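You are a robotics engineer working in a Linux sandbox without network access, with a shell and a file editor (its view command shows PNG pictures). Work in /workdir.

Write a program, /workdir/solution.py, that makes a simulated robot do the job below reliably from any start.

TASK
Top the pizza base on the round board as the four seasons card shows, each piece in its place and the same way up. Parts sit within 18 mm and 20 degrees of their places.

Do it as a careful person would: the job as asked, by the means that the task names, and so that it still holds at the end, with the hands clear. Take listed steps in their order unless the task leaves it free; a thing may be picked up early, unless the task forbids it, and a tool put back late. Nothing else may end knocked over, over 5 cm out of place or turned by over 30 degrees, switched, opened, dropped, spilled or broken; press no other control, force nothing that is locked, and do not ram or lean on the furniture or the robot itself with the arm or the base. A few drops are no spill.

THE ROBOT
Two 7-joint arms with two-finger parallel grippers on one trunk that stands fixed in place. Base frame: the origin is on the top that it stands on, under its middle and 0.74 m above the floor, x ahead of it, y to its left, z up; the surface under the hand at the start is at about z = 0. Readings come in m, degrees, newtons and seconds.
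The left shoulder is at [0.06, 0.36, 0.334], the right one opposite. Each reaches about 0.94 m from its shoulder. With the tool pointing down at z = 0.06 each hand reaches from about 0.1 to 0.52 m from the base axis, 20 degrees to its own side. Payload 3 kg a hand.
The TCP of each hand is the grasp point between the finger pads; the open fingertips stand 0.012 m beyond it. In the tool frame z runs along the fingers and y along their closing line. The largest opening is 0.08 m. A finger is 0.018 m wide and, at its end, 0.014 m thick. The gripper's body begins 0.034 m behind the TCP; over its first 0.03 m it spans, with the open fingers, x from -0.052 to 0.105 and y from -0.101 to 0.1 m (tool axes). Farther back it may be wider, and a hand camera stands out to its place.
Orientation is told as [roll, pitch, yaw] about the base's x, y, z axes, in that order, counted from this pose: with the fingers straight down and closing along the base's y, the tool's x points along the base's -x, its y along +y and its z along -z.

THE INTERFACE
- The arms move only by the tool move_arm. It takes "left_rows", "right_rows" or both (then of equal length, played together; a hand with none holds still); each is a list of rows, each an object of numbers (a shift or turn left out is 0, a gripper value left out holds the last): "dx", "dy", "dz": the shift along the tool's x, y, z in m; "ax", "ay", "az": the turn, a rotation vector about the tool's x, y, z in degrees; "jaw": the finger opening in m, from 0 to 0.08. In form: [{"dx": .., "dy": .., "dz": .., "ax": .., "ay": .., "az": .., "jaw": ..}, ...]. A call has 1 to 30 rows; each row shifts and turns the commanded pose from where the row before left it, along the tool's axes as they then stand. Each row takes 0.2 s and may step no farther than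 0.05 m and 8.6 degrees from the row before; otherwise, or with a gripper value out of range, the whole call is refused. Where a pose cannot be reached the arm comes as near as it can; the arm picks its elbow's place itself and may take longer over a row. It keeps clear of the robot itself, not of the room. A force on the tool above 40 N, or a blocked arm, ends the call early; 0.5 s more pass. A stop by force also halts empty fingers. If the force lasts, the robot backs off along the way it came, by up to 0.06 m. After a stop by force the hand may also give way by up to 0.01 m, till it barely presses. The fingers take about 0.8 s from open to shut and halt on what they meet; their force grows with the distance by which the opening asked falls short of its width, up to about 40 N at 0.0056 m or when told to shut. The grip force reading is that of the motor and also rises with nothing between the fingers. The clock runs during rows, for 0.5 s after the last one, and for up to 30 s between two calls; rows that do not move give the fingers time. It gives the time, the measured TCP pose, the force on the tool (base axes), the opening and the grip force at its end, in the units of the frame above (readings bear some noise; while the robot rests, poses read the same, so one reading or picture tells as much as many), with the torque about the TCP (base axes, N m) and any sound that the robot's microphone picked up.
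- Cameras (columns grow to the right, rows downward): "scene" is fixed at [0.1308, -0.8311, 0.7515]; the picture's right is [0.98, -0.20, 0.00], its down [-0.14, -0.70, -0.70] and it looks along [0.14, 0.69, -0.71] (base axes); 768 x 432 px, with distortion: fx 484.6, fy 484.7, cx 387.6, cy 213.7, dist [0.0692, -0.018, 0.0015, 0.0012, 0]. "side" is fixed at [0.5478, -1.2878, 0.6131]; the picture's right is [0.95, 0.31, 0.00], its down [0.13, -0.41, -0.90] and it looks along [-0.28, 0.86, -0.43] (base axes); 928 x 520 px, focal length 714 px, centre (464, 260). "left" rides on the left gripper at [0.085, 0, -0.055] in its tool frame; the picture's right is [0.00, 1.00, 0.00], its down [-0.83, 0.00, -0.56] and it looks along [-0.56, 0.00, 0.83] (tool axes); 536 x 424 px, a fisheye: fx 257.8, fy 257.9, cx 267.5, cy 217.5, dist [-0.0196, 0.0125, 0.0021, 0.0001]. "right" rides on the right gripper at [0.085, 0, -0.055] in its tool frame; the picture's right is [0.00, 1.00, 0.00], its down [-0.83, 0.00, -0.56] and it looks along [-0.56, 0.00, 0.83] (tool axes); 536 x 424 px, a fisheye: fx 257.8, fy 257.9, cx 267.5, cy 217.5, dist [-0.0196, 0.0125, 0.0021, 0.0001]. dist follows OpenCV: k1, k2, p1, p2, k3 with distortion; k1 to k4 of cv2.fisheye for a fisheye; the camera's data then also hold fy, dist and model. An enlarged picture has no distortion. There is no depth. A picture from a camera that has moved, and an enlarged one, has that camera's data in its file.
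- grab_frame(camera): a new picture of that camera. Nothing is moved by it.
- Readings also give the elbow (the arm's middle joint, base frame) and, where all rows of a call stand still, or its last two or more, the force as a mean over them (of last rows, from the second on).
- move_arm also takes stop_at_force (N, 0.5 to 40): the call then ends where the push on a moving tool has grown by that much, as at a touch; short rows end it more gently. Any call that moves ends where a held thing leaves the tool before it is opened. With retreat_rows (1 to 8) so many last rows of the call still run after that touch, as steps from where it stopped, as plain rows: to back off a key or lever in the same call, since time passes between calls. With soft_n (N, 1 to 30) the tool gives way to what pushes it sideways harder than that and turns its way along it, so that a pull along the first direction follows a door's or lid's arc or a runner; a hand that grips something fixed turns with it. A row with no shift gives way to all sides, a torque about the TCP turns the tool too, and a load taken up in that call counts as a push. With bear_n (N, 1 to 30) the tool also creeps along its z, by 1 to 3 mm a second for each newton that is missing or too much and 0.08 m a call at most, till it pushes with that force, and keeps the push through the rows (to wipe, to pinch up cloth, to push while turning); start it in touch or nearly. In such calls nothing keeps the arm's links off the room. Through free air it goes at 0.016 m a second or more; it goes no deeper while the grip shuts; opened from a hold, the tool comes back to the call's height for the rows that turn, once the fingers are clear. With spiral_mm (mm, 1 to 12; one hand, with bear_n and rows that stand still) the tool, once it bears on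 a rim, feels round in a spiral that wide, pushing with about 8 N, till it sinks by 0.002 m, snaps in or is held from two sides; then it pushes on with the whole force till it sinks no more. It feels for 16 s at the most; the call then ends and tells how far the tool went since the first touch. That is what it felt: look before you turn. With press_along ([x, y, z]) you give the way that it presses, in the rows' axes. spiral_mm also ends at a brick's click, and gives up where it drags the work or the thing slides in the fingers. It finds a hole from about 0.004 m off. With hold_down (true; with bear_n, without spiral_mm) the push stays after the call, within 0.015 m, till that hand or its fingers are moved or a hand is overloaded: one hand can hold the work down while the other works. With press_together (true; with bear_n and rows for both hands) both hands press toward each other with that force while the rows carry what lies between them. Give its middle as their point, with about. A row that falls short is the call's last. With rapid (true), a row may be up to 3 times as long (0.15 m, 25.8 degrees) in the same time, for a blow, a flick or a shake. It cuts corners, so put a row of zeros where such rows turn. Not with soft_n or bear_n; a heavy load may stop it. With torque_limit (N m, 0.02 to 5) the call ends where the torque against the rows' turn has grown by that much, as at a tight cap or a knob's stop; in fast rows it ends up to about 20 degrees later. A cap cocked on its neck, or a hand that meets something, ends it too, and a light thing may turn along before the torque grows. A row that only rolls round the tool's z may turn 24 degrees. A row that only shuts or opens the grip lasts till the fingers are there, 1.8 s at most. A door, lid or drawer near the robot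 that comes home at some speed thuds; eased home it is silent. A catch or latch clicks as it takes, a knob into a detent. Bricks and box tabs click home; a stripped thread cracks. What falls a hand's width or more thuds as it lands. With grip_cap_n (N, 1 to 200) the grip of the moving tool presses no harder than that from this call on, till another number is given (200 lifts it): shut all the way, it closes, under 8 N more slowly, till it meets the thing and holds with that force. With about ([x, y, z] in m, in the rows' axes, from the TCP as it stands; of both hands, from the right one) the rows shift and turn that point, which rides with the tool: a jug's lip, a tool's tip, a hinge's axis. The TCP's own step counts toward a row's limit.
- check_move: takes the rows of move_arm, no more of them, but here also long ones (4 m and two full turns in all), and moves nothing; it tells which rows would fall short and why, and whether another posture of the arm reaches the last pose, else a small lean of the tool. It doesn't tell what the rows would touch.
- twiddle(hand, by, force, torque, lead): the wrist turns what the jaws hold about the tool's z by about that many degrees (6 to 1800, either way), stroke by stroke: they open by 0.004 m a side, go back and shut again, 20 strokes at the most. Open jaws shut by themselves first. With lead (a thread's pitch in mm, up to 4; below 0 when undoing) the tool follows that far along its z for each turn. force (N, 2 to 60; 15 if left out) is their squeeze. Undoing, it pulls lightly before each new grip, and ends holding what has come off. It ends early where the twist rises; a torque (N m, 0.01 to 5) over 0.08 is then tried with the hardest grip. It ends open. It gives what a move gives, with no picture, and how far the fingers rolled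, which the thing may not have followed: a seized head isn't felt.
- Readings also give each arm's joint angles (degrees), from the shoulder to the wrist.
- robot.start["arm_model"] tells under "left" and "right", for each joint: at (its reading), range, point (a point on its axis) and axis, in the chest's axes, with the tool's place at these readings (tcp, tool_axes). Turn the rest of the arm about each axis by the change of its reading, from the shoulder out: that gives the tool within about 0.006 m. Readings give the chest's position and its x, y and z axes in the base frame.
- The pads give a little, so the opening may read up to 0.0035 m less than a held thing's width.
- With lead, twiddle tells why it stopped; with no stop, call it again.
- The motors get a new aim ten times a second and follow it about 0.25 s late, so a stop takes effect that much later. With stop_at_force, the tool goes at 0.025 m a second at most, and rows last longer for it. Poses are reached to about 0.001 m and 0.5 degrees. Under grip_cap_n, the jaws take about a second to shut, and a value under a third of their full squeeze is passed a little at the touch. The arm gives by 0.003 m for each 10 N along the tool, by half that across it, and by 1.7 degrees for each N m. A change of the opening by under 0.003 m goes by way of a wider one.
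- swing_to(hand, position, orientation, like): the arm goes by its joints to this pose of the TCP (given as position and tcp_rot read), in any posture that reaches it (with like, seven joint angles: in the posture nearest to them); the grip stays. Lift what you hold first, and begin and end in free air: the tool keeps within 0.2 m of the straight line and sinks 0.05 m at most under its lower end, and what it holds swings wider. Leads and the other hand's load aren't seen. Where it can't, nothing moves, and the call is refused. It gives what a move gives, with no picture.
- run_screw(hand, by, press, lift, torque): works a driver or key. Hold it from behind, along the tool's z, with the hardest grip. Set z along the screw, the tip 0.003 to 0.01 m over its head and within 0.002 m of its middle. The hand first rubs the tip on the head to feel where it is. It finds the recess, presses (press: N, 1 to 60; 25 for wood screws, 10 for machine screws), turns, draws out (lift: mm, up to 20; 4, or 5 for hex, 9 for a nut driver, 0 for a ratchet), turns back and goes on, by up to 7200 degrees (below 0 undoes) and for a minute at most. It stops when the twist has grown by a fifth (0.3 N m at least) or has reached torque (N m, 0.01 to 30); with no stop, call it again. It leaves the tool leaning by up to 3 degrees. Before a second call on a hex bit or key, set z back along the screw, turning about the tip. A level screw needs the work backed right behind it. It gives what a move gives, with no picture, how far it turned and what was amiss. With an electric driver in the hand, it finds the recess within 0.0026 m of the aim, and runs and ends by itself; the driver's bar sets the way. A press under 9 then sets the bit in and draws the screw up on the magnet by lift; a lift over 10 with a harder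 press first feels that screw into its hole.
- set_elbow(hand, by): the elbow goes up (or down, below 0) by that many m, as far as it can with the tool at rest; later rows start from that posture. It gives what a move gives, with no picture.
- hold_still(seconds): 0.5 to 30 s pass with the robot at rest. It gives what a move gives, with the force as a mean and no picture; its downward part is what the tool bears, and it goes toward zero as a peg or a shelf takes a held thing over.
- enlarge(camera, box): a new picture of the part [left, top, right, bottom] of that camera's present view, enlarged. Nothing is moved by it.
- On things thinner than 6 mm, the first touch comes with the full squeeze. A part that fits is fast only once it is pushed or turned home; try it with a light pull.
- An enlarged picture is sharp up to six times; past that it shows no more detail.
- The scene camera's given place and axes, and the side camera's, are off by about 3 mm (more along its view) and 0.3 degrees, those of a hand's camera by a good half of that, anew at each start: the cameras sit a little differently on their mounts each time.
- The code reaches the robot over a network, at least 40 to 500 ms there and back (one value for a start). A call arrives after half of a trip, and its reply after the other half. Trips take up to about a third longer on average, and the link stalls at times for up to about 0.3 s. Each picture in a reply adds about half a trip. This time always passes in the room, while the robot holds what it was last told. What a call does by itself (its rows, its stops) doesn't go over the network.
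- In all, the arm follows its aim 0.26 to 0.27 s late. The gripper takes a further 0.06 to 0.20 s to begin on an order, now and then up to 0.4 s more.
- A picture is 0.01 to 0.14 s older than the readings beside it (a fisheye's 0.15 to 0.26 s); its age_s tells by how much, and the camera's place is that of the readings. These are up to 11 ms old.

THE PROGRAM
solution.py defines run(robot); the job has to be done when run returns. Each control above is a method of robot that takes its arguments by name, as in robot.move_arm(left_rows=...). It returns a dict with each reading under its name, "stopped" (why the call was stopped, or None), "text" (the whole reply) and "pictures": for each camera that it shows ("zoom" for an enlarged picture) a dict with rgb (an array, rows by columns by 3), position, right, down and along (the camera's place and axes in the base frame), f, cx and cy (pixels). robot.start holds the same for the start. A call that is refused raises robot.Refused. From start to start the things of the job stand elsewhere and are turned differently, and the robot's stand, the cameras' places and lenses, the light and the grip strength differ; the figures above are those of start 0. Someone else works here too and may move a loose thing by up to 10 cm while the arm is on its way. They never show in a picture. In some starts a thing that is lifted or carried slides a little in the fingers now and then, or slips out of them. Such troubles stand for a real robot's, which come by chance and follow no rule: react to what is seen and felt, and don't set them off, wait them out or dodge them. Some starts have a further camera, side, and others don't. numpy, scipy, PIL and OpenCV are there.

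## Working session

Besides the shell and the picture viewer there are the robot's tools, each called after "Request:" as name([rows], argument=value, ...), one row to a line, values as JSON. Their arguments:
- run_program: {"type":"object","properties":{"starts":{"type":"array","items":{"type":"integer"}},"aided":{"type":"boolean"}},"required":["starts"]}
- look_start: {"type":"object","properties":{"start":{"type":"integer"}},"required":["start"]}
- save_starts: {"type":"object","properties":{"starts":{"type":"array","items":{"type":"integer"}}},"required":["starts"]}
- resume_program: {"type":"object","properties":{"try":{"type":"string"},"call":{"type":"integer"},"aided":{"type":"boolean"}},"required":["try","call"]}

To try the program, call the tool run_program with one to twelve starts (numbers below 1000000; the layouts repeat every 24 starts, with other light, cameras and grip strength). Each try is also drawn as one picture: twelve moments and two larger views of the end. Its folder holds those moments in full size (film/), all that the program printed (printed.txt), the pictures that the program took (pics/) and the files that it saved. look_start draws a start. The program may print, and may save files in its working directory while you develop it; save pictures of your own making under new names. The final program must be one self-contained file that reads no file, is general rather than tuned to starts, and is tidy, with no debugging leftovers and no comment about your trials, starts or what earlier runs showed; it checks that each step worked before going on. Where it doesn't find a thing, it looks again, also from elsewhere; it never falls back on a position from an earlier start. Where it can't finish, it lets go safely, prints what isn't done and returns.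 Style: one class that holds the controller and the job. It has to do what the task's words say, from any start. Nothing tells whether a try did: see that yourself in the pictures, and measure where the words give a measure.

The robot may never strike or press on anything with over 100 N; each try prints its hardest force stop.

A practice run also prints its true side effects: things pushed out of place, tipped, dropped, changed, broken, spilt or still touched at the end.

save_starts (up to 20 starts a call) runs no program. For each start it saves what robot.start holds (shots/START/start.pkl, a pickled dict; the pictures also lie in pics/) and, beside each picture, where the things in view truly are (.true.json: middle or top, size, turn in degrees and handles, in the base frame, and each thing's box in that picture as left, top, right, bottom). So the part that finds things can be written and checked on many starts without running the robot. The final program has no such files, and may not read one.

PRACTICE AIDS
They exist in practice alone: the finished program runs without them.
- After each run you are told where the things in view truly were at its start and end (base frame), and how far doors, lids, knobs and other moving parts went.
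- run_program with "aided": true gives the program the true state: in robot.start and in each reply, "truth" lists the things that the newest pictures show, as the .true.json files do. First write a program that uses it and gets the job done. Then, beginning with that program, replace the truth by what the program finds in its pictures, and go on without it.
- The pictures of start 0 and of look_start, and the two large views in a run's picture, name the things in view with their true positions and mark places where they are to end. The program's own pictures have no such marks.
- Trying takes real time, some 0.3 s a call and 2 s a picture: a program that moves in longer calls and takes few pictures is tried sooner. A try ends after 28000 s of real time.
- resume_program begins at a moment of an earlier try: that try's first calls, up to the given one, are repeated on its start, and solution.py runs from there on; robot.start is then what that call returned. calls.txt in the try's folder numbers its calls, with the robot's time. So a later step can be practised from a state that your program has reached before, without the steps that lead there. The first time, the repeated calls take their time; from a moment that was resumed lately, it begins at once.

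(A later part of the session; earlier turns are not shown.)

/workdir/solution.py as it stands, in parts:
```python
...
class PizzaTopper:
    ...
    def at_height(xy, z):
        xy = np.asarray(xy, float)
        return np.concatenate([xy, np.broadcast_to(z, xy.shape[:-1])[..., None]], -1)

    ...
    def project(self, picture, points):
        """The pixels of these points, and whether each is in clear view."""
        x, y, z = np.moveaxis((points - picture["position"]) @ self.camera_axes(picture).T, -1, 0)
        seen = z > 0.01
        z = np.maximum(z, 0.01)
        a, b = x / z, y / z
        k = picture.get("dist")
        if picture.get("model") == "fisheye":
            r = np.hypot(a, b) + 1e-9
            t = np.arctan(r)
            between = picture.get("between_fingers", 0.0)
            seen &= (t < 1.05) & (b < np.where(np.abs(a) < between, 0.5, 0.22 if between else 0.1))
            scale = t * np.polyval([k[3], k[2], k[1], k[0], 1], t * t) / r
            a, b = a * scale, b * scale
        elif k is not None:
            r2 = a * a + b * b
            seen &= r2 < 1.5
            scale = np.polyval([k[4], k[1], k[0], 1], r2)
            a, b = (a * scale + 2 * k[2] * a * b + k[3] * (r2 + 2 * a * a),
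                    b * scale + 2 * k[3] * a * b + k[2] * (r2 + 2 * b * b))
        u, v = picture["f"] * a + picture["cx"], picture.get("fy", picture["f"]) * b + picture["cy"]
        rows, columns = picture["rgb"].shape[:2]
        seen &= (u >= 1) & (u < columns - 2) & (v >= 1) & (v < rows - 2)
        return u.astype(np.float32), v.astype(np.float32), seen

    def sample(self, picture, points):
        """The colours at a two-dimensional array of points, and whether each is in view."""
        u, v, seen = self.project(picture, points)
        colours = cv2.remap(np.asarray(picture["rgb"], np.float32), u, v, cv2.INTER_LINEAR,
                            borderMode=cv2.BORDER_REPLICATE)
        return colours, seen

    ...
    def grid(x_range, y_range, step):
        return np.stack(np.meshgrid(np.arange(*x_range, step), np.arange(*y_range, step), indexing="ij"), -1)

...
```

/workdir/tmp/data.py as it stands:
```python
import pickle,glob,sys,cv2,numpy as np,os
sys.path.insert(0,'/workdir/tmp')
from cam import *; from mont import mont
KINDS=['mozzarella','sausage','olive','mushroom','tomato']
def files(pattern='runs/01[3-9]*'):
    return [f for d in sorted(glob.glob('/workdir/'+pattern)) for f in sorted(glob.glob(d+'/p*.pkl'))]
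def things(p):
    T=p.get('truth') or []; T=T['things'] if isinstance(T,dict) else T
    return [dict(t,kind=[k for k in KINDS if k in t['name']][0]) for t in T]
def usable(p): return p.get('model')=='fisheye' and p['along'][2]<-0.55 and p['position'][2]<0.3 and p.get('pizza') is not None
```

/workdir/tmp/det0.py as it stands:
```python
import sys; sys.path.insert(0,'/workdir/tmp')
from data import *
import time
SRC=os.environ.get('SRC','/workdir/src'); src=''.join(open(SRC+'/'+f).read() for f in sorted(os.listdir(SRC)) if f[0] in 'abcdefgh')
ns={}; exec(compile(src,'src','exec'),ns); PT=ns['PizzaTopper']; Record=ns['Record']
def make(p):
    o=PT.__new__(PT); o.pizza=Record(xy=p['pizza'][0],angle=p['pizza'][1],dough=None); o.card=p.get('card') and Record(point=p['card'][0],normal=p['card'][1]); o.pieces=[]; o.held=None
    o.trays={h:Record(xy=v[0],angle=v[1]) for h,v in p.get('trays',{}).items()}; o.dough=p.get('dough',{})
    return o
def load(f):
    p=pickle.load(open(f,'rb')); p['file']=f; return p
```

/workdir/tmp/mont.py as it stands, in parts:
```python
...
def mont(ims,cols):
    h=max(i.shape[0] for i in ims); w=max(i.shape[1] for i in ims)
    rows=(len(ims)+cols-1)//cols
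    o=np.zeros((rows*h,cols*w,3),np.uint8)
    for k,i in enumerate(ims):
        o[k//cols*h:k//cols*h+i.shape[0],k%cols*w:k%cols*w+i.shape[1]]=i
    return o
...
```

Request:
run_program(starts=[2044,322,2065,2189])

```text
start 2044: the program ran to its end; ended at 538 s after 307 calls; force stops 0; side effects: none; picture: runs/082_start2044/film.png
truly, at the start (base frame, m): mozzarella slice middle [0.23, -0.485, 0.015], turned -90.0 degrees; sausage slice middle [0.296, -0.484, 0.014], turned -53.0 degrees; sausage slice middle [0.362, -0.484, 0.014], turned -16.0 degrees; sausage slice middle [0.428, -0.484, 0.014], turned 21.0 degrees; mozzarella slice middle [0.248, 0.099, 0.015], turned -27.0 degrees; black olive middle [0.314, 0.103, 0.017], turned 10.0 degrees; black olive middle [0.38, 0.106, 0.017], turned 47.0 degrees; black olive middle [0.446, 0.109, 0.017], turned 84.0 degrees; mozzarella slice middle [0.248, 0.035, 0.015], turned 33.0 degrees; mushroom cap middle [0.314, 0.039, 0.016], turned 70.0 degrees; mushroom cap middle [0.38, 0.042, 0.016], turned 107.0 degrees; mushroom cap middle [0.446, 0.045, 0.016], turned 144.0 degrees; mozzarella slice middle [0.233, -0.421, 0.015], turned 90.0 degrees; tomato half middle [0.299, -0.42, 0.016], turned 127.0 degrees; tomato half middle [0.365, -0.42, 0.016], turned 164.0 degrees; tomato half middle [0.431, -0.42, 0.016], turned -159.0 degrees
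truly, at the end (base frame, m): mozzarella slice middle [0.391, -0.215, 0.027], turned -124.0 degrees; sausage slice middle [0.445, -0.208, 0.026], turned -29.0 degrees; sausage slice middle [0.385, -0.268, 0.026], turned 65.0 degrees; sausage slice middle [0.425, -0.243, 0.026], turned -54.0 degrees; mozzarella slice middle [0.39, -0.151, 0.027], turned -28.0 degrees; black olive middle [0.389, -0.098, 0.029], turned -88.0 degrees; black olive middle [0.423, -0.118, 0.029], turned -91.0 degrees; black olive middle [0.447, -0.155, 0.029], turned 88.0 degrees; mozzarella slice middle [0.327, -0.151, 0.027], turned 34.0 degrees; mushroom cap middle [0.293, -0.12, 0.028], turned 35.0 degrees; mushroom cap middle [0.333, -0.096, 0.028], turned 8.0 degrees; mushroom cap middle [0.274, -0.156, 0.028], turned 160.0 degrees; mozzarella slice middle [0.327, -0.216, 0.027], turned 67.0 degrees; tomato half middle [0.296, -0.244, 0.028], turned 160.0 degrees; tomato half middle [0.334, -0.269, 0.028], turned 173.0 degrees; tomato half middle [0.272, -0.209, 0.028], turned -162.0 degrees
All 16 pieces lie in their places.

start 322: the program ran to its end; ended at 656 s after 310 calls; force stops 0; side effects: none; picture: runs/082_start322/film.png
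truly, at the start (base frame, m): mozzarella slice middle [0.28, -0.464, 0.015], turned -92.0 degrees; sausage slice middle [0.346, -0.466, 0.014], turned -55.0 degrees; sausage slice middle [0.412, -0.468, 0.014], turned -18.0 degrees; sausage slice middle [0.478, -0.47, 0.014], turned 19.0 degrees; mozzarella slice middle [0.189, 0.112, 0.015], turned -33.0 degrees; black olive middle [0.255, 0.108, 0.017], turned 4.0 degrees; black olive middle [0.321, 0.104, 0.017], turned 41.0 degrees; black olive middle [0.387, 0.1, 0.017], turned 78.0 degrees; mozzarella slice middle [0.182, 0.048, 0.015], turned 27.0 degrees; mushroom cap middle [0.248, 0.044, 0.016], turned 64.0 degrees; mushroom cap middle [0.314, 0.04, 0.016], turned 101.0 degrees; mushroom cap middle [0.38, 0.036, 0.016], turned 138.0 degrees; mozzarella slice middle [0.284, -0.4, 0.015], turned 88.0 degrees; tomato half middle [0.35, -0.402, 0.016], turned 125.0 degrees; tomato half middle [0.416, -0.404, 0.016], turned 162.0 degrees; tomato half middle [0.482, -0.406, 0.016], turned -161.0 degrees
truly, at the end (base frame, m): mozzarella slice middle [0.389, -0.217, 0.027], turned -123.0 degrees; sausage slice middle [0.383, -0.27, 0.026], turned 4.0 degrees; sausage slice middle [0.42, -0.248, 0.026], turned -53.0 degrees; sausage slice middle [0.446, -0.211, 0.026], turned 31.0 degrees; mozzarella slice middle [0.389, -0.152, 0.027], turned -62.0 degrees; black olive middle [0.443, -0.158, 0.029], turned -89.0 degrees; black olive middle [0.383, -0.1, 0.029], turned -90.0 degrees; black olive middle [0.421, -0.12, 0.029], turned 86.0 degrees; mozzarella slice middle [0.324, -0.152, 0.027], turned 50.0 degrees; mushroom cap middle [0.268, -0.16, 0.028], turned 81.0 degrees; mushroom cap middle [0.293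, -0.124, 0.028], turned 66.0 degrees; mushroom cap middle [0.331, -0.101, 0.028], turned 42.0 degrees; mozzarella slice middle [0.325, -0.217, 0.027], turned 48.0 degrees; tomato half middle [0.296, -0.247, 0.028], turned 157.0 degrees; tomato half middle [0.332, -0.27, 0.028], turned 170.0 degrees; tomato half middle [0.271, -0.211, 0.028], turned -160.0 degrees
Setback: the sausage is no longer under the hand.
All 16 pieces lie in their places.

start 2065: the program ran to its end; ended at 572 s after 300 calls; force stops 0; side effects: none; picture: runs/082_start2065/film.png
truly, at the start (base frame, m): mozzarella slice middle [0.258, -0.457, 0.015], turned -99.0 degrees; sausage slice middle [0.324, -0.467, 0.014], turned -62.0 degrees; sausage slice middle [0.389, -0.477, 0.014], turned -25.0 degrees; sausage slice middle [0.454, -0.487, 0.014], turned 12.0 degrees; mozzarella slice middle [0.174, 0.112, 0.015], turned -31.0 degrees; black olive middle [0.24, 0.111, 0.017], turned 6.0 degrees; black olive middle [0.306, 0.109, 0.017], turned 43.0 degrees; black olive middle [0.372, 0.108, 0.017], turned 80.0 degrees; mozzarella slice middle [0.169, 0.048, 0.015], turned 29.0 degrees; mushroom cap middle [0.235, 0.047, 0.016], turned 66.0 degrees; mushroom cap middle [0.301, 0.046, 0.016], turned 103.0 degrees; mushroom cap middle [0.367, 0.044, 0.016], turned 140.0 degrees; mozzarella slice middle [0.271, -0.394, 0.015], turned 81.0 degrees; tomato half middle [0.336, -0.404, 0.016], turned 118.0 degrees; tomato half middle [0.402, -0.414, 0.016], turned 155.0 degrees; tomato half middle [0.467, -0.424, 0.016], turned -168.0 degrees
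truly, at the end (base frame, m): mozzarella slice middle [0.39, -0.217, 0.027], turned -135.0 degrees; sausage slice middle [0.385, -0.269, 0.026], turned 31.0 degrees; sausage slice middle [0.422, -0.249, 0.026], turned -61.0 degrees; sausage slice middle [0.445, -0.212, 0.026], turned 28.0 degrees; mozzarella slice middle [0.39, -0.15, 0.027], turned -63.0 degrees; black olive middle [0.444, -0.154, 0.029], turned -93.0 degrees; black olive middle [0.383, -0.097, 0.029], turned -90.0 degrees; black olive middle [0.42, -0.12, 0.029], turned 88.0 degrees; mozzarella slice middle [0.325, -0.153, 0.027], turned 53.0 degrees; mushroom cap middle [0.271, -0.16, 0.028], turned 87.0 degrees; mushroom cap middle [0.292, -0.119, 0.028], turned 67.0 degrees; mushroom cap middle [0.329, -0.101, 0.028], turned 23.0 degrees; mozzarella slice middle [0.326, -0.218, 0.027], turned 50.0 degrees; tomato half middle [0.292, -0.249, 0.028], turned 151.0 degrees; tomato half middle [0.331, -0.271, 0.028], turned 159.0 degrees; tomato half middle [0.27, -0.212, 0.028], turned -176.0 degrees
Setback: the mushroom slipped from the fingers.
All 16 pieces lie in their places.

start 2189: the program ran to its end; ended at 551 s after 325 calls; force stops 0; side effects: none; picture: runs/082_start2189/film.png
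truly, at the start (base frame, m): mozzarella slice middle [0.264, -0.471, 0.015], turned -91.0 degrees; sausage slice middle [0.33, -0.471, 0.014], turned -54.0 degrees; sausage slice middle [0.396, -0.472, 0.014], turned -17.0 degrees; sausage slice middle [0.462, -0.473, 0.014], turned 20.0 degrees; mozzarella slice middle [0.25, 0.112, 0.015], turned -33.0 degrees; black olive middle [0.316, 0.108, 0.017], turned 4.0 degrees; black olive middle [0.382, 0.104, 0.017], turned 41.0 degrees; black olive middle [0.448, 0.1, 0.017], turned 78.0 degrees; mozzarella slice middle [0.243, 0.048, 0.015], turned 27.0 degrees; mushroom cap middle [0.309, 0.044, 0.016], turned 64.0 degrees; mushroom cap middle [0.375, 0.04, 0.016], turned 101.0 degrees; mushroom cap middle [0.441, 0.037, 0.016], turned 138.0 degrees; mozzarella slice middle [0.268, -0.407, 0.015], turned 89.0 degrees; tomato half middle [0.334, -0.407, 0.016], turned 126.0 degrees; tomato half middle [0.4, -0.408, 0.016], turned 163.0 degrees; tomato half middle [0.466, -0.409, 0.016], turned -160.0 degrees
truly, at the end (base frame, m): mozzarella slice middle [0.386, -0.217, 0.027], turned -135.0 degrees; sausage slice middle [0.385, -0.267, 0.026], turned 22.0 degrees; sausage slice middle [0.421, -0.251, 0.026], turned -25.0 degrees; sausage slice middle [0.443, -0.212, 0.026], turned 37.0 degrees; mozzarella slice middle [0.387, -0.155, 0.027], turned -22.0 degrees; black olive middle [0.441, -0.161, 0.029], turned -90.0 degrees; black olive middle [0.382, -0.1, 0.029], turned -91.0 degrees; black olive middle [0.422, -0.121, 0.029], turned 86.0 degrees; mozzarella slice middle [0.324, -0.153, 0.027], turned 27.0 degrees; mushroom cap middle [0.291, -0.118, 0.028], turned 30.0 degrees; mushroom cap middle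 [0.33, -0.098, 0.028], turned -2.0 degrees; mushroom cap middle [0.267, -0.157, 0.028], turned 155.0 degrees; mozzarella slice middle [0.323, -0.218, 0.027], turned 49.0 degrees; tomato half middle [0.293, -0.246, 0.028], turned 158.0 degrees; tomato half middle [0.33, -0.272, 0.028], turned 171.0 degrees; tomato half middle [0.274, -0.212, 0.028], turned -164.0 degrees
Setback: the sausage is no longer under the hand.
All 16 pieces lie in their places.
```

```bash
cd /workdir; cmp solution.py tmp/solution_082.py && echo unchanged
```

```text
unchanged
```

Request:
run_program(starts=[337,338,339,340,341,342,343,344,345,346,347,348])

```text
start 337: the program ran to its end; ended at 531 s after 313 calls; force stops 0; side effects: none; picture: runs/083_start337/film.png
truly, at the start (base frame, m): mozzarella slice middle [0.258, -0.457, 0.015], turned -99.0 degrees; sausage slice middle [0.324, -0.467, 0.014], turned -62.0 degrees; sausage slice middle [0.389, -0.477, 0.014], turned -25.0 degrees; sausage slice middle [0.454, -0.487, 0.014], turned 12.0 degrees; mozzarella slice middle [0.174, 0.112, 0.015], turned -31.0 degrees; black olive middle [0.24, 0.111, 0.017], turned 6.0 degrees; black olive middle [0.306, 0.109, 0.017], turned 43.0 degrees; black olive middle [0.372, 0.108, 0.017], turned 80.0 degrees; mozzarella slice middle [0.169, 0.048, 0.015], turned 29.0 degrees; mushroom cap middle [0.235, 0.047, 0.016], turned 66.0 degrees; mushroom cap middle [0.301, 0.046, 0.016], turned 103.0 degrees; mushroom cap middle [0.367, 0.044, 0.016], turned 140.0 degrees; mozzarella slice middle [0.271, -0.394, 0.015], turned 81.0 degrees; tomato half middle [0.336, -0.404, 0.016], turned 118.0 degrees; tomato half middle [0.402, -0.414, 0.016], turned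 155.0 degrees; tomato half middle [0.467, -0.424, 0.016], turned -168.0 degrees
truly, at the end (base frame, m): mozzarella slice middle [0.389, -0.216, 0.027], turned -134.0 degrees; sausage slice middle [0.38, -0.269, 0.026], turned 39.0 degrees; sausage slice middle [0.423, -0.247, 0.026], turned -67.0 degrees; sausage slice middle [0.443, -0.208, 0.026], turned 28.0 degrees; mozzarella slice middle [0.39, -0.152, 0.027], turned -62.0 degrees; black olive middle [0.444, -0.159, 0.029], turned -89.0 degrees; black olive middle [0.383, -0.097, 0.029], turned -87.0 degrees; black olive middle [0.422, -0.12, 0.029], turned 88.0 degrees; mozzarella slice middle [0.321, -0.153, 0.027], turned 156.0 degrees; mushroom cap middle [0.267, -0.159, 0.028], turned 75.0 degrees; mushroom cap middle [0.295, -0.121, 0.028], turned 68.0 degrees; mushroom cap middle [0.329, -0.098, 0.028], turned 40.0 degrees; mozzarella slice middle [0.325, -0.216, 0.027], turned 54.0 degrees; tomato half middle [0.288, -0.25, 0.028], turned 149.0 degrees; tomato half middle [0.329, -0.268, 0.028], turned 176.0 degrees; tomato half middle [0.27, -0.209, 0.028], turned 172.0 degrees
All 16 pieces lie in their places.

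start 338: the program ran to its end; ended at 556 s after 333 calls; force stops 0; side effects: none; picture: runs/083_start338/film.png
truly, at the start (base frame, m): mozzarella slice middle [0.266, -0.486, 0.015], turned -88.0 degrees; sausage slice middle [0.332, -0.484, 0.014], turned -51.0 degrees; sausage slice middle [0.398, -0.481, 0.014], turned -14.0 degrees; sausage slice middle [0.464, -0.479, 0.014], turned 23.0 degrees; mozzarella slice middle [0.283, 0.108, 0.015], turned -28.0 degrees; black olive middle [0.349, 0.111, 0.017], turned 9.0 degrees; black olive middle [0.415, 0.113, 0.017], turned 46.0 degrees; black olive middle [0.481, 0.116, 0.017], turned 83.0 degrees; mozzarella slice middle [0.283, 0.044, 0.015], turned 32.0 degrees; mushroom cap middle [0.349, 0.047, 0.016], turned 69.0 degrees; mushroom cap middle [0.415, 0.049, 0.016], turned 106.0 degrees; mushroom cap middle [0.48, 0.052, 0.016], turned 143.0 degrees; mozzarella slice middle [0.267, -0.422, 0.015], turned 92.0 degrees; tomato half middle [0.333, -0.419, 0.016], turned 129.0 degrees; tomato half middle [0.399, -0.417, 0.016], turned 166.0 degrees; tomato half middle [0.465, -0.415, 0.016], turned -157.0 degrees
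truly, at the end (base frame, m): mozzarella slice middle [0.387, -0.22, 0.027], turned -132.0 degrees; sausage slice middle [0.443, -0.215, 0.026], turned -38.0 degrees; sausage slice middle [0.419, -0.254, 0.026], turned -49.0 degrees; sausage slice middle [0.381, -0.269, 0.026], turned 95.0 degrees; mozzarella slice middle [0.386, -0.157, 0.027], turned -30.0 degrees; black olive middle [0.383, -0.097, 0.029], turned -93.0 degrees; black olive middle [0.42, -0.121, 0.029], turned -91.0 degrees; black olive middle [0.444, -0.164, 0.029], turned 85.0 degrees; mozzarella slice middle [0.324, -0.157, 0.027], turned 64.0 degrees; mushroom cap middle [0.29, -0.124, 0.028], turned 31.0 degrees; mushroom cap middle [0.329, -0.1, 0.028], turned 6.0 degrees; mushroom cap middle [0.269, -0.162, 0.028], turned 164.0 degrees; mozzarella slice middle [0.322, -0.22, 0.027], turned 72.0 degrees; tomato half middle [0.292, -0.251, 0.028], turned 161.0 degrees; tomato half middle [0.326, -0.274, 0.028], turned 130.0 degrees; tomato half middle [0.271, -0.213, 0.028], turned -157.0 degrees
Setback: the fingers did not close well on the mozzarella.
All 16 pieces lie in their places.

start 339: the program ran to its end; ended at 595 s after 333 calls; force stops 0; side effects: none; picture: runs/083_start339/film.png
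truly, at the start (base frame, m): mozzarella slice middle [0.24, -0.484, 0.015], turned -82.0 degrees; sausage slice middle [0.306, -0.475, 0.014], turned -45.0 degrees; sausage slice middle [0.371, -0.466, 0.014], turned -8.0 degrees; sausage slice middle [0.437, -0.457, 0.014], turned 29.0 degrees; mozzarella slice middle [0.277, 0.115, 0.015], turned -35.0 degrees; black olive middle [0.343, 0.109, 0.017], turned 2.0 degrees; black olive middle [0.409, 0.104, 0.017], turned 39.0 degrees; black olive middle [0.474, 0.098, 0.017], turned 76.0 degrees; mozzarella slice middle [0.269, 0.052, 0.015], turned 25.0 degrees; mushroom cap middle [0.334, 0.046, 0.016], turned 62.0 degrees; mushroom cap middle [0.4, 0.04, 0.016], turned 99.0 degrees; mushroom cap middle [0.466, 0.035, 0.016], turned 136.0 degrees; mozzarella slice middle [0.235, -0.42, 0.015], turned 98.0 degrees; tomato half middle [0.3, -0.411, 0.016], turned 135.0 degrees; tomato half middle [0.365, -0.402, 0.016], turned 172.0 degrees; tomato half middle [0.431, -0.393, 0.016], turned -151.0 degrees
truly, at the end (base frame, m): mozzarella slice middle [0.388, -0.217, 0.027], turned -122.0 degrees; sausage slice middle [0.446, -0.211, 0.026], turned -29.0 degrees; sausage slice middle [0.385, -0.27, 0.026], turned 68.0 degrees; sausage slice middle [0.42, -0.249, 0.026], turned -6.0 degrees; mozzarella slice middle [0.388, -0.153, 0.027], turned 4.0 degrees; black olive middle [0.379, -0.098, 0.029], turned -87.0 degrees; black olive middle [0.419, -0.12, 0.029], turned -93.0 degrees; black olive middle [0.443, -0.16, 0.029], turned 89.0 degrees; mozzarella slice middle [0.325, -0.153, 0.027], turned 26.0 degrees; mushroom cap middle [0.292, -0.121, 0.028], turned 26.0 degrees; mushroom cap middle [0.329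, -0.102, 0.028], turned -4.0 degrees; mushroom cap middle [0.268, -0.157, 0.028], turned 149.0 degrees; mozzarella slice middle [0.323, -0.218, 0.027], turned 73.0 degrees; tomato half middle [0.294, -0.25, 0.028], turned 167.0 degrees; tomato half middle [0.33, -0.27, 0.028], turned -179.0 degrees; tomato half middle [0.272, -0.211, 0.028], turned -150.0 degrees
Setback: the fingers did not close well on the mozzarella.
All 16 pieces lie in their places.

start 340: the program ran to its end; ended at 567 s after 319 calls; force stops 0; side effects: none; picture: runs/083_start340/film.png
truly, at the start (base frame, m): mozzarella slice middle [0.23, -0.485, 0.015], turned -90.0 degrees; sausage slice middle [0.296, -0.484, 0.014], turned -53.0 degrees; sausage slice middle [0.362, -0.484, 0.014], turned -16.0 degrees; sausage slice middle [0.428, -0.484, 0.014], turned 21.0 degrees; mozzarella slice middle [0.248, 0.099, 0.015], turned -27.0 degrees; black olive middle [0.314, 0.103, 0.017], turned 10.0 degrees; black olive middle [0.38, 0.106, 0.017], turned 47.0 degrees; black olive middle [0.446, 0.109, 0.017], turned 84.0 degrees; mozzarella slice middle [0.248, 0.035, 0.015], turned 33.0 degrees; mushroom cap middle [0.314, 0.039, 0.016], turned 70.0 degrees; mushroom cap middle [0.38, 0.042, 0.016], turned 107.0 degrees; mushroom cap middle [0.446, 0.045, 0.016], turned 144.0 degrees; mozzarella slice middle [0.233, -0.421, 0.015], turned 90.0 degrees; tomato half middle [0.299, -0.42, 0.016], turned 127.0 degrees; tomato half middle [0.365, -0.42, 0.016], turned 164.0 degrees; tomato half middle [0.431, -0.42, 0.016], turned -159.0 degrees
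truly, at the end (base frame, m): mozzarella slice middle [0.391, -0.219, 0.027], turned -126.0 degrees; sausage slice middle [0.444, -0.212, 0.026], turned -33.0 degrees; sausage slice middle [0.383, -0.271, 0.026], turned 64.0 degrees; sausage slice middle [0.421, -0.249, 0.026], turned -14.0 degrees; mozzarella slice middle [0.389, -0.151, 0.027], turned -19.0 degrees; black olive middle [0.385, -0.097, 0.029], turned -92.0 degrees; black olive middle [0.422, -0.121, 0.029], turned -91.0 degrees; black olive middle [0.444, -0.157, 0.029], turned 87.0 degrees; mozzarella slice middle [0.326, -0.151, 0.027], turned 35.0 degrees; mushroom cap middle [0.291, -0.119, 0.028], turned 35.0 degrees; mushroom cap middle [0.332, -0.096, 0.028], turned 4.0 degrees; mushroom cap middle [0.269, -0.159, 0.028], turned 160.0 degrees; mozzarella slice middle [0.325, -0.217, 0.027], turned 36.0 degrees; tomato half middle [0.293, -0.249, 0.028], turned 155.0 degrees; tomato half middle [0.329, -0.269, 0.028], turned 172.0 degrees; tomato half middle [0.272, -0.212, 0.028], turned -162.0 degrees
Setback: the mozzarella is no longer under the hand.
All 16 pieces lie in their places.

start 341: the program ran to its end; ended at 599 s after 310 calls; force stops 0; side effects: none; picture: runs/083_start341/film.png
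truly, at the start (base frame, m): mozzarella slice middle [0.264, -0.471, 0.015], turned -91.0 degrees; sausage slice middle [0.33, -0.471, 0.014], turned -54.0 degrees; sausage slice middle [0.396, -0.472, 0.014], turned -17.0 degrees; sausage slice middle [0.462, -0.473, 0.014], turned 20.0 degrees; mozzarella slice middle [0.25, 0.112, 0.015], turned -33.0 degrees; black olive middle [0.316, 0.108, 0.017], turned 4.0 degrees; black olive middle [0.382, 0.104, 0.017], turned 41.0 degrees; black olive middle [0.448, 0.1, 0.017], turned 78.0 degrees; mozzarella slice middle [0.243, 0.048, 0.015], turned 27.0 degrees; mushroom cap middle [0.309, 0.044, 0.016], turned 64.0 degrees; mushroom cap middle [0.375, 0.04, 0.016], turned 101.0 degrees; mushroom cap middle [0.441, 0.037, 0.016], turned 138.0 degrees; mozzarella slice middle [0.268, -0.407, 0.015], turned 89.0 degrees; tomato half middle [0.334, -0.407, 0.016], turned 126.0 degrees; tomato half middle [0.4, -0.408, 0.016], turned 163.0 degrees; tomato half middle [0.466, -0.409, 0.016], turned -160.0 degrees
truly, at the end (base frame, m): mozzarella slice middle [0.386, -0.216, 0.027], turned -135.0 degrees; sausage slice middle [0.383, -0.271, 0.026], turned 22.0 degrees; sausage slice middle [0.423, -0.251, 0.026], turned -53.0 degrees; sausage slice middle [0.447, -0.213, 0.026], turned 32.0 degrees; mozzarella slice middle [0.388, -0.155, 0.027], turned -4.0 degrees; black olive middle [0.441, -0.161, 0.029], turned -88.0 degrees; black olive middle [0.382, -0.1, 0.029], turned -88.0 degrees; black olive middle [0.419, -0.121, 0.029], turned 88.0 degrees; mozzarella slice middle [0.322, -0.154, 0.027], turned 27.0 degrees; mushroom cap middle [0.292, -0.12, 0.028], turned 28.0 degrees; mushroom cap middle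 [0.328, -0.1, 0.028], turned -1.0 degrees; mushroom cap middle [0.269, -0.161, 0.028], turned 155.0 degrees; mozzarella slice middle [0.326, -0.219, 0.027], turned 65.0 degrees; tomato half middle [0.287, -0.251, 0.028], turned 158.0 degrees; tomato half middle [0.331, -0.272, 0.028], turned -168.0 degrees; tomato half middle [0.27, -0.213, 0.028], turned -83.0 degrees
All 16 pieces lie in their places.

start 342: the program ran to its end; ended at 588 s after 309 calls; force stops 0; side effects: none; picture: runs/083_start342/film.png
truly, at the start (base frame, m): mozzarella slice middle [0.261, -0.46, 0.015], turned -94.0 degrees; sausage slice middle [0.327, -0.465, 0.014], turned -57.0 degrees; sausage slice middle [0.393, -0.47, 0.014], turned -20.0 degrees; sausage slice middle [0.458, -0.475, 0.014], turned 17.0 degrees; mozzarella slice middle [0.277, 0.107, 0.015], turned -31.0 degrees; black olive middle [0.343, 0.105, 0.017], turned 6.0 degrees; black olive middle [0.409, 0.104, 0.017], turned 43.0 degrees; black olive middle [0.475, 0.102, 0.017], turned 80.0 degrees; mozzarella slice middle [0.273, 0.043, 0.015], turned 29.0 degrees; mushroom cap middle [0.338, 0.041, 0.016], turned 66.0 degrees; mushroom cap middle [0.404, 0.04, 0.016], turned 103.0 degrees; mushroom cap middle [0.47, 0.038, 0.016], turned 140.0 degrees; mozzarella slice middle [0.269, -0.397, 0.015], turned 86.0 degrees; tomato half middle [0.335, -0.401, 0.016], turned 123.0 degrees; tomato half middle [0.4, -0.406, 0.016], turned 160.0 degrees; tomato half middle [0.466, -0.411, 0.016], turned -163.0 degrees
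truly, at the end (base frame, m): mozzarella slice middle [0.39, -0.222, 0.027], turned -129.0 degrees; sausage slice middle [0.383, -0.271, 0.026], turned 37.0 degrees; sausage slice middle [0.423, -0.254, 0.026], turned -55.0 degrees; sausage slice middle [0.443, -0.213, 0.026], turned 29.0 degrees; mozzarella slice middle [0.39, -0.154, 0.027], turned -35.0 degrees; black olive middle [0.384, -0.098, 0.029], turned -90.0 degrees; black olive middle [0.423, -0.12, 0.029], turned -93.0 degrees; black olive middle [0.443, -0.159, 0.029], turned 87.0 degrees; mozzarella slice middle [0.326, -0.154, 0.027], turned 30.0 degrees; mushroom cap middle [0.294, -0.125, 0.028], turned 31.0 degrees; mushroom cap middle [0.329, -0.095, 0.028], turned 3.0 degrees; mushroom cap middle [0.268, -0.162, 0.028], turned 155.0 degrees; mozzarella slice middle [0.323, -0.221, 0.027], turned 50.0 degrees; tomato half middle [0.294, -0.254, 0.028], turned 155.0 degrees; tomato half middle [0.33, -0.273, 0.028], turned 168.0 degrees; tomato half middle [0.274, -0.214, 0.028], turned -163.0 degrees
Setback: the sausage is no longer under the hand.
All 16 pieces lie in their places.

start 343: the program ran to its end; ended at 759 s after 379 calls; force stops 0; side effects: none; picture: runs/083_start343/film.png
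truly, at the start (base frame, m): mozzarella slice middle [0.263, -0.48, 0.015], turned -91.0 degrees; sausage slice middle [0.329, -0.481, 0.014], turned -54.0 degrees; sausage slice middle [0.395, -0.482, 0.014], turned -17.0 degrees; sausage slice middle [0.461, -0.484, 0.014], turned 20.0 degrees; mozzarella slice middle [0.243, 0.086, 0.015], turned -28.0 degrees; black olive middle [0.309, 0.088, 0.017], turned 9.0 degrees; black olive middle [0.375, 0.09, 0.017], turned 46.0 degrees; black olive middle [0.441, 0.092, 0.017], turned 83.0 degrees; mozzarella slice middle [0.242, 0.022, 0.015], turned 32.0 degrees; mushroom cap middle [0.308, 0.024, 0.016], turned 69.0 degrees; mushroom cap middle [0.374, 0.026, 0.016], turned 106.0 degrees; mushroom cap middle [0.44, 0.028, 0.016], turned 143.0 degrees; mozzarella slice middle [0.267, -0.416, 0.015], turned 89.0 degrees; tomato half middle [0.333, -0.417, 0.016], turned 126.0 degrees; tomato half middle [0.399, -0.419, 0.016], turned 163.0 degrees; tomato half middle [0.465, -0.42, 0.016], turned -160.0 degrees
truly, at the end (base frame, m): mozzarella slice middle [0.392, -0.219, 0.027], turned -135.0 degrees; sausage slice middle [0.385, -0.273, 0.026], turned 31.0 degrees; sausage slice middle [0.423, -0.245, 0.026], turned -54.0 degrees; sausage slice middle [0.444, -0.209, 0.026], turned 40.0 degrees; mozzarella slice middle [0.389, -0.151, 0.027], turned -30.0 degrees; black olive middle [0.446, -0.16, 0.029], turned -88.0 degrees; black olive middle [0.386, -0.096, 0.029], turned -88.0 degrees; black olive middle [0.423, -0.122, 0.029], turned 93.0 degrees; mozzarella slice middle [0.321, -0.151, 0.027], turned 32.0 degrees; mushroom cap middle [0.293, -0.112, 0.028], turned 34.0 degrees; mushroom cap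 middle [0.328, -0.095, 0.028], turned -6.0 degrees; mushroom cap middle [0.271, -0.16, 0.028], turned 180.0 degrees; mozzarella slice middle [0.326, -0.216, 0.027], turned 58.0 degrees; tomato half middle [0.292, -0.248, 0.028], turned 158.0 degrees; tomato half middle [0.331, -0.267, 0.028], turned -177.0 degrees; tomato half middle [0.271, -0.21, 0.028], turned -165.0 degrees
All 16 pieces lie in their places.

start 344: the program ran to its end; ended at 670 s after 399 calls; force stops 0; side effects: none; picture: runs/083_start344/film.png
truly, at the start (base frame, m): mozzarella slice middle [0.283, -0.459, 0.015], turned -90.0 degrees; sausage slice middle [0.349, -0.459, 0.014], turned -53.0 degrees; sausage slice middle [0.415, -0.459, 0.014], turned -16.0 degrees; sausage slice middle [0.481, -0.458, 0.014], turned 21.0 degrees; mozzarella slice middle [0.268, 0.09, 0.015], turned -24.0 degrees; black olive middle [0.334, 0.097, 0.017], turned 13.0 degrees; black olive middle [0.4, 0.104, 0.017], turned 50.0 degrees; black olive middle [0.465, 0.111, 0.017], turned 87.0 degrees; mozzarella slice middle [0.272, 0.026, 0.015], turned 36.0 degrees; mushroom cap middle [0.338, 0.033, 0.016], turned 73.0 degrees; mushroom cap middle [0.403, 0.04, 0.016], turned 110.0 degrees; mushroom cap middle [0.469, 0.047, 0.016], turned 147.0 degrees; mozzarella slice middle [0.286, -0.395, 0.015], turned 90.0 degrees; tomato half middle [0.352, -0.395, 0.016], turned 127.0 degrees; tomato half middle [0.418, -0.395, 0.016], turned 164.0 degrees; tomato half middle [0.484, -0.394, 0.016], turned -159.0 degrees
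truly, at the end (base frame, m): mozzarella slice middle [0.39, -0.219, 0.027], turned -121.0 degrees; sausage slice middle [0.383, -0.263, 0.026], turned 27.0 degrees; sausage slice middle [0.423, -0.249, 0.026], turned -49.0 degrees; sausage slice middle [0.445, -0.21, 0.026], turned 34.0 degrees; mozzarella slice middle [0.392, -0.151, 0.027], turned -24.0 degrees; black olive middle [0.423, -0.117, 0.029], turned -91.0 degrees; black olive middle [0.443, -0.16, 0.029], turned -87.0 degrees; black olive middle [0.385, -0.098, 0.029], turned 89.0 degrees; mozzarella slice middle [0.325, -0.152, 0.027], turned 36.0 degrees; mushroom cap middle [0.292, -0.119, 0.028], turned 36.0 degrees; mushroom cap middle [0.332, -0.097, 0.028], turned 5.0 degrees; mushroom cap middle [0.272, -0.16, 0.028], turned 159.0 degrees; mozzarella slice middle [0.326, -0.218, 0.027], turned 81.0 degrees; tomato half middle [0.298, -0.244, 0.028], turned 159.0 degrees; tomato half middle [0.328, -0.269, 0.028], turned -112.0 degrees; tomato half middle [0.272, -0.212, 0.028], turned -158.0 degrees
Setback: the fingers did not close well on the mozzarella.
Setback: the olive slipped from the fingers.
All 16 pieces lie in their places.

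start 345: the program ran to its end; ended at 618 s after 309 calls; force stops 0; side effects: none; picture: runs/083_start345/film.png
truly, at the start (base frame, m): mozzarella slice middle [0.267, -0.485, 0.015], turned -91.0 degrees; sausage slice middle [0.333, -0.486, 0.014], turned -54.0 degrees; sausage slice middle [0.399, -0.487, 0.014], turned -17.0 degrees; sausage slice middle [0.465, -0.489, 0.014], turned 20.0 degrees; mozzarella slice middle [0.191, 0.086, 0.015], turned -23.0 degrees; black olive middle [0.257, 0.094, 0.017], turned 14.0 degrees; black olive middle [0.322, 0.102, 0.017], turned 51.0 degrees; black olive middle [0.388, 0.11, 0.017], turned 88.0 degrees; mozzarella slice middle [0.196, 0.022, 0.015], turned 37.0 degrees; mushroom cap middle [0.261, 0.03, 0.016], turned 74.0 degrees; mushroom cap middle [0.327, 0.038, 0.016], turned 111.0 degrees; mushroom cap middle [0.392, 0.046, 0.016], turned 148.0 degrees; mozzarella slice middle [0.271, -0.421, 0.015], turned 89.0 degrees; tomato half middle [0.337, -0.422, 0.016], turned 126.0 degrees; tomato half middle [0.403, -0.423, 0.016], turned 163.0 degrees; tomato half middle [0.469, -0.425, 0.016], turned -160.0 degrees
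truly, at the end (base frame, m): mozzarella slice middle [0.388, -0.219, 0.027], turned -135.0 degrees; sausage slice middle [0.384, -0.27, 0.026], turned 22.0 degrees; sausage slice middle [0.422, -0.251, 0.026], turned -93.0 degrees; sausage slice middle [0.445, -0.213, 0.026], turned 32.0 degrees; mozzarella slice middle [0.387, -0.152, 0.027], turned -2.0 degrees; black olive middle [0.446, -0.158, 0.029], turned -93.0 degrees; black olive middle [0.384, -0.1, 0.029], turned 87.0 degrees; black olive middle [0.421, -0.12, 0.029], turned 89.0 degrees; mozzarella slice middle [0.322, -0.153, 0.027], turned 71.0 degrees; mushroom cap middle [0.267, -0.159, 0.028], turned 86.0 degrees; mushroom cap middle [0.295, -0.119, 0.028], turned 74.0 degrees; mushroom cap middle [0.332, -0.095, 0.028], turned 43.0 degrees; mozzarella slice middle [0.324, -0.218, 0.027], turned 53.0 degrees; tomato half middle [0.296, -0.245, 0.028], turned 158.0 degrees; tomato half middle [0.331, -0.273, 0.028], turned 167.0 degrees; tomato half middle [0.272, -0.212, 0.028], turned -159.0 degrees
All 16 pieces lie in their places.

start 346: the program ran to its end; ended at 536 s after 317 calls; force stops 0; side effects: none; picture: runs/083_start346/film.png
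truly, at the start (base frame, m): mozzarella slice middle [0.28, -0.464, 0.015], turned -92.0 degrees; sausage slice middle [0.346, -0.466, 0.014], turned -55.0 degrees; sausage slice middle [0.412, -0.468, 0.014], turned -18.0 degrees; sausage slice middle [0.478, -0.47, 0.014], turned 19.0 degrees; mozzarella slice middle [0.189, 0.112, 0.015], turned -33.0 degrees; black olive middle [0.255, 0.108, 0.017], turned 4.0 degrees; black olive middle [0.321, 0.104, 0.017], turned 41.0 degrees; black olive middle [0.387, 0.1, 0.017], turned 78.0 degrees; mozzarella slice middle [0.182, 0.048, 0.015], turned 27.0 degrees; mushroom cap middle [0.248, 0.044, 0.016], turned 64.0 degrees; mushroom cap middle [0.314, 0.04, 0.016], turned 101.0 degrees; mushroom cap middle [0.38, 0.036, 0.016], turned 138.0 degrees; mozzarella slice middle [0.284, -0.4, 0.015], turned 88.0 degrees; tomato half middle [0.35, -0.402, 0.016], turned 125.0 degrees; tomato half middle [0.416, -0.404, 0.016], turned 162.0 degrees; tomato half middle [0.482, -0.406, 0.016], turned -161.0 degrees
truly, at the end (base frame, m): mozzarella slice middle [0.391, -0.217, 0.027], turned -122.0 degrees; sausage slice middle [0.382, -0.267, 0.026], turned 39.0 degrees; sausage slice middle [0.421, -0.247, 0.026], turned -54.0 degrees; sausage slice middle [0.442, -0.21, 0.026], turned 35.0 degrees; mozzarella slice middle [0.39, -0.153, 0.027], turned 27.0 degrees; black olive middle [0.444, -0.159, 0.029], turned -88.0 degrees; black olive middle [0.381, -0.103, 0.029], turned -91.0 degrees; black olive middle [0.423, -0.12, 0.029], turned 89.0 degrees; mozzarella slice middle [0.323, -0.155, 0.027], turned 54.0 degrees; mushroom cap middle [0.269, -0.16, 0.028], turned 75.0 degrees; mushroom cap middle [0.293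, -0.124, 0.028], turned 65.0 degrees; mushroom cap middle [0.328, -0.101, 0.028], turned 39.0 degrees; mozzarella slice middle [0.326, -0.217, 0.027], turned 49.0 degrees; tomato half middle [0.296, -0.248, 0.028], turned 157.0 degrees; tomato half middle [0.331, -0.268, 0.028], turned 167.0 degrees; tomato half middle [0.274, -0.207, 0.028], turned -160.0 degrees
All 16 pieces lie in their places.

start 347: the program ran to its end; ended at 534 s after 312 calls; force stops 0; side effects: none; picture: runs/083_start347/film.png
truly, at the start (base frame, m): mozzarella slice middle [0.257, -0.49, 0.015], turned -87.0 degrees; sausage slice middle [0.323, -0.487, 0.014], turned -50.0 degrees; sausage slice middle [0.389, -0.484, 0.014], turned -13.0 degrees; sausage slice middle [0.455, -0.481, 0.014], turned 24.0 degrees; mozzarella slice middle [0.232, 0.116, 0.015], turned -35.0 degrees; black olive middle [0.297, 0.11, 0.017], turned 2.0 degrees; black olive middle [0.363, 0.103, 0.017], turned 39.0 degrees; black olive middle [0.429, 0.097, 0.017], turned 76.0 degrees; mozzarella slice middle [0.223, 0.052, 0.015], turned 25.0 degrees; mushroom cap middle [0.288, 0.046, 0.016], turned 62.0 degrees; mushroom cap middle [0.354, 0.04, 0.016], turned 99.0 degrees; mushroom cap middle [0.42, 0.034, 0.016], turned 136.0 degrees; mozzarella slice middle [0.257, -0.426, 0.015], turned 93.0 degrees; tomato half middle [0.323, -0.423, 0.016], turned 130.0 degrees; tomato half middle [0.389, -0.42, 0.016], turned 167.0 degrees; tomato half middle [0.455, -0.417, 0.016], turned -156.0 degrees
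truly, at the end (base frame, m): mozzarella slice middle [0.389, -0.22, 0.027], turned -132.0 degrees; sausage slice middle [0.446, -0.212, 0.026], turned -37.0 degrees; sausage slice middle [0.382, -0.269, 0.026], turned 62.0 degrees; sausage slice middle [0.419, -0.251, 0.026], turned -17.0 degrees; mozzarella slice middle [0.387, -0.152, 0.027], turned -6.0 degrees; black olive middle [0.442, -0.161, 0.029], turned 92.0 degrees; black olive middle [0.38, -0.099, 0.029], turned -93.0 degrees; black olive middle [0.42, -0.12, 0.029], turned 90.0 degrees; mozzarella slice middle [0.323, -0.155, 0.027], turned 26.0 degrees; mushroom cap middle [0.295, -0.127, 0.028], turned 27.0 degrees; mushroom cap middle [0.331, -0.1, 0.028], turned 3.0 degrees; mushroom cap middle [0.266, -0.161, 0.028], turned 152.0 degrees; mozzarella slice middle [0.325, -0.221, 0.027], turned 53.0 degrees; tomato half middle [0.292, -0.251, 0.028], turned 162.0 degrees; tomato half middle [0.329, -0.273, 0.028], turned 127.0 degrees; tomato half middle [0.268, -0.212, 0.028], turned -160.0 degrees
Setback: the sausage is no longer under the hand.
All 16 pieces lie in their places.

start 348: the program ran to its end; ended at 555 s after 306 calls; force stops 0; side effects: none; picture: runs/083_start348/film.png
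truly, at the start (base frame, m): mozzarella slice middle [0.249, -0.457, 0.015], turned -89.0 degrees; sausage slice middle [0.315, -0.456, 0.014], turned -52.0 degrees; sausage slice middle [0.381, -0.455, 0.014], turned -15.0 degrees; sausage slice middle [0.447, -0.453, 0.014], turned 22.0 degrees; mozzarella slice middle [0.226, 0.095, 0.015], turned -32.0 degrees; black olive middle [0.292, 0.093, 0.017], turned 5.0 degrees; black olive middle [0.358, 0.091, 0.017], turned 42.0 degrees; black olive middle [0.424, 0.088, 0.017], turned 79.0 degrees; mozzarella slice middle [0.221, 0.031, 0.015], turned 28.0 degrees; mushroom cap middle [0.287, 0.029, 0.016], turned 65.0 degrees; mushroom cap middle [0.353, 0.027, 0.016], turned 102.0 degrees; mushroom cap middle [0.419, 0.025, 0.016], turned 139.0 degrees; mozzarella slice middle [0.25, -0.393, 0.015], turned 91.0 degrees; tomato half middle [0.316, -0.392, 0.016], turned 128.0 degrees; tomato half middle [0.382, -0.391, 0.016], turned 165.0 degrees; tomato half middle [0.448, -0.389, 0.016], turned -158.0 degrees
truly, at the end (base frame, m): mozzarella slice middle [0.388, -0.22, 0.027], turned -109.0 degrees; sausage slice middle [0.444, -0.213, 0.026], turned -35.0 degrees; sausage slice middle [0.421, -0.25, 0.026], turned -51.0 degrees; sausage slice middle [0.383, -0.27, 0.026], turned 98.0 degrees; mozzarella slice middle [0.389, -0.153, 0.027], turned -15.0 degrees; black olive middle [0.444, -0.159, 0.029], turned 90.0 degrees; black olive middle [0.383, -0.098, 0.029], turned -92.0 degrees; black olive middle [0.422, -0.121, 0.029], turned 87.0 degrees; mozzarella slice middle [0.324, -0.151, 0.027], turned 30.0 degrees; mushroom cap middle [0.292, -0.117, 0.028], turned 29.0 degrees; mushroom cap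 middle [0.333, -0.095, 0.028], turned -4.0 degrees; mushroom cap middle [0.267, -0.162, 0.028], turned 152.0 degrees; mozzarella slice middle [0.326, -0.218, 0.027], turned 52.0 degrees; tomato half middle [0.294, -0.25, 0.028], turned 160.0 degrees; tomato half middle [0.33, -0.274, 0.028], turned 169.0 degrees; tomato half middle [0.269, -0.212, 0.028], turned -157.0 degrees
All 16 pieces lie in their places.
```

```bash
cd /workdir/tmp; python3 - <<'EOF'
from det0 import *
import json
o=PT.__new__(PT); ims=[]
for d in sorted(glob.glob('/workdir/runs/083_start*')):
    fs=sorted(glob.glob(d+'/pics/*_left.png'))[-4:]
    ground=o.at_height(np.array([.357,-.185])+o.grid((.135,-.135),(.135,-.135),-.00085),.03)
    best=np.full(ground.shape[:2],9.); im=np.zeros(ground.shape,np.uint8)
    for f in fs:
        p=json.load(open(f[:-4]+'.json')); p['position']=np.array(p['position']); p['rgb']=cv2.imread(f); p['between_fingers']=.25
        c,seen=o.sample(p,ground); dist=np.linalg.norm(ground[...,:2]-p['position'][:2]-(.04,0),axis=-1)+9*~seen
        m=dist<best; im[m]=c[m]; best[m]=dist[m]
    cv2.putText(im,d[-3:],(3,16),0,.6,(0,255,0),2); ims.append(im)
cv2.imwrite('ends.png',mont(ims,4))
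EOF
cd /workdir; cmp solution.py runs/083_start348/solution.py && echo "solution.py is the tested file"; grep -n -i -E "open\(|pickle|truth|start [0-9]|debug|todo|trial" solution.py; grep -c "^class " solution.py; grep -h -i -E "thud|sound" runs/083_*/calls.txt | head -5
```

```text
solution.py is the tested file
1
```

View /workdir/tmp/ends.png

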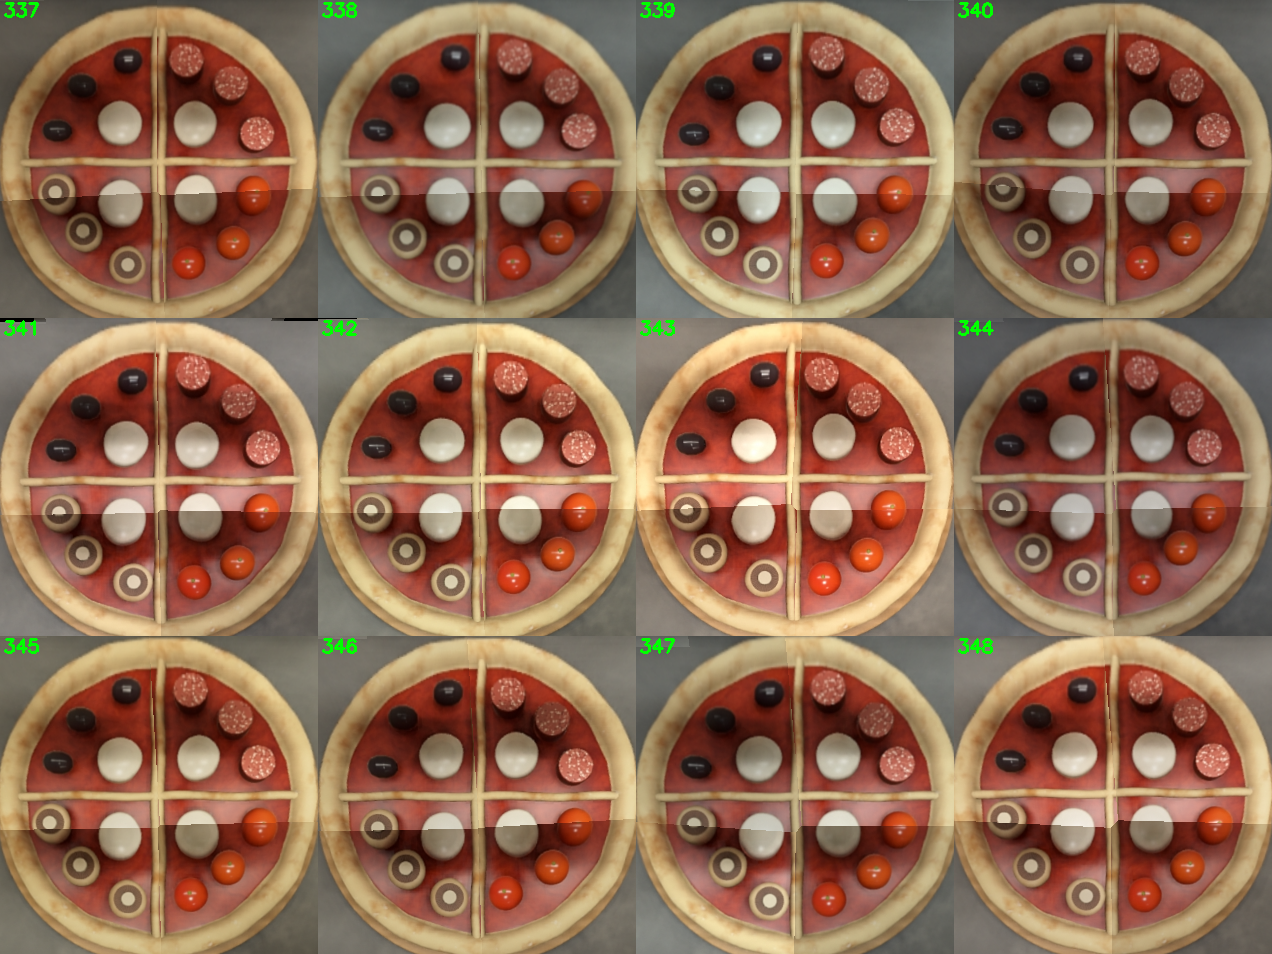

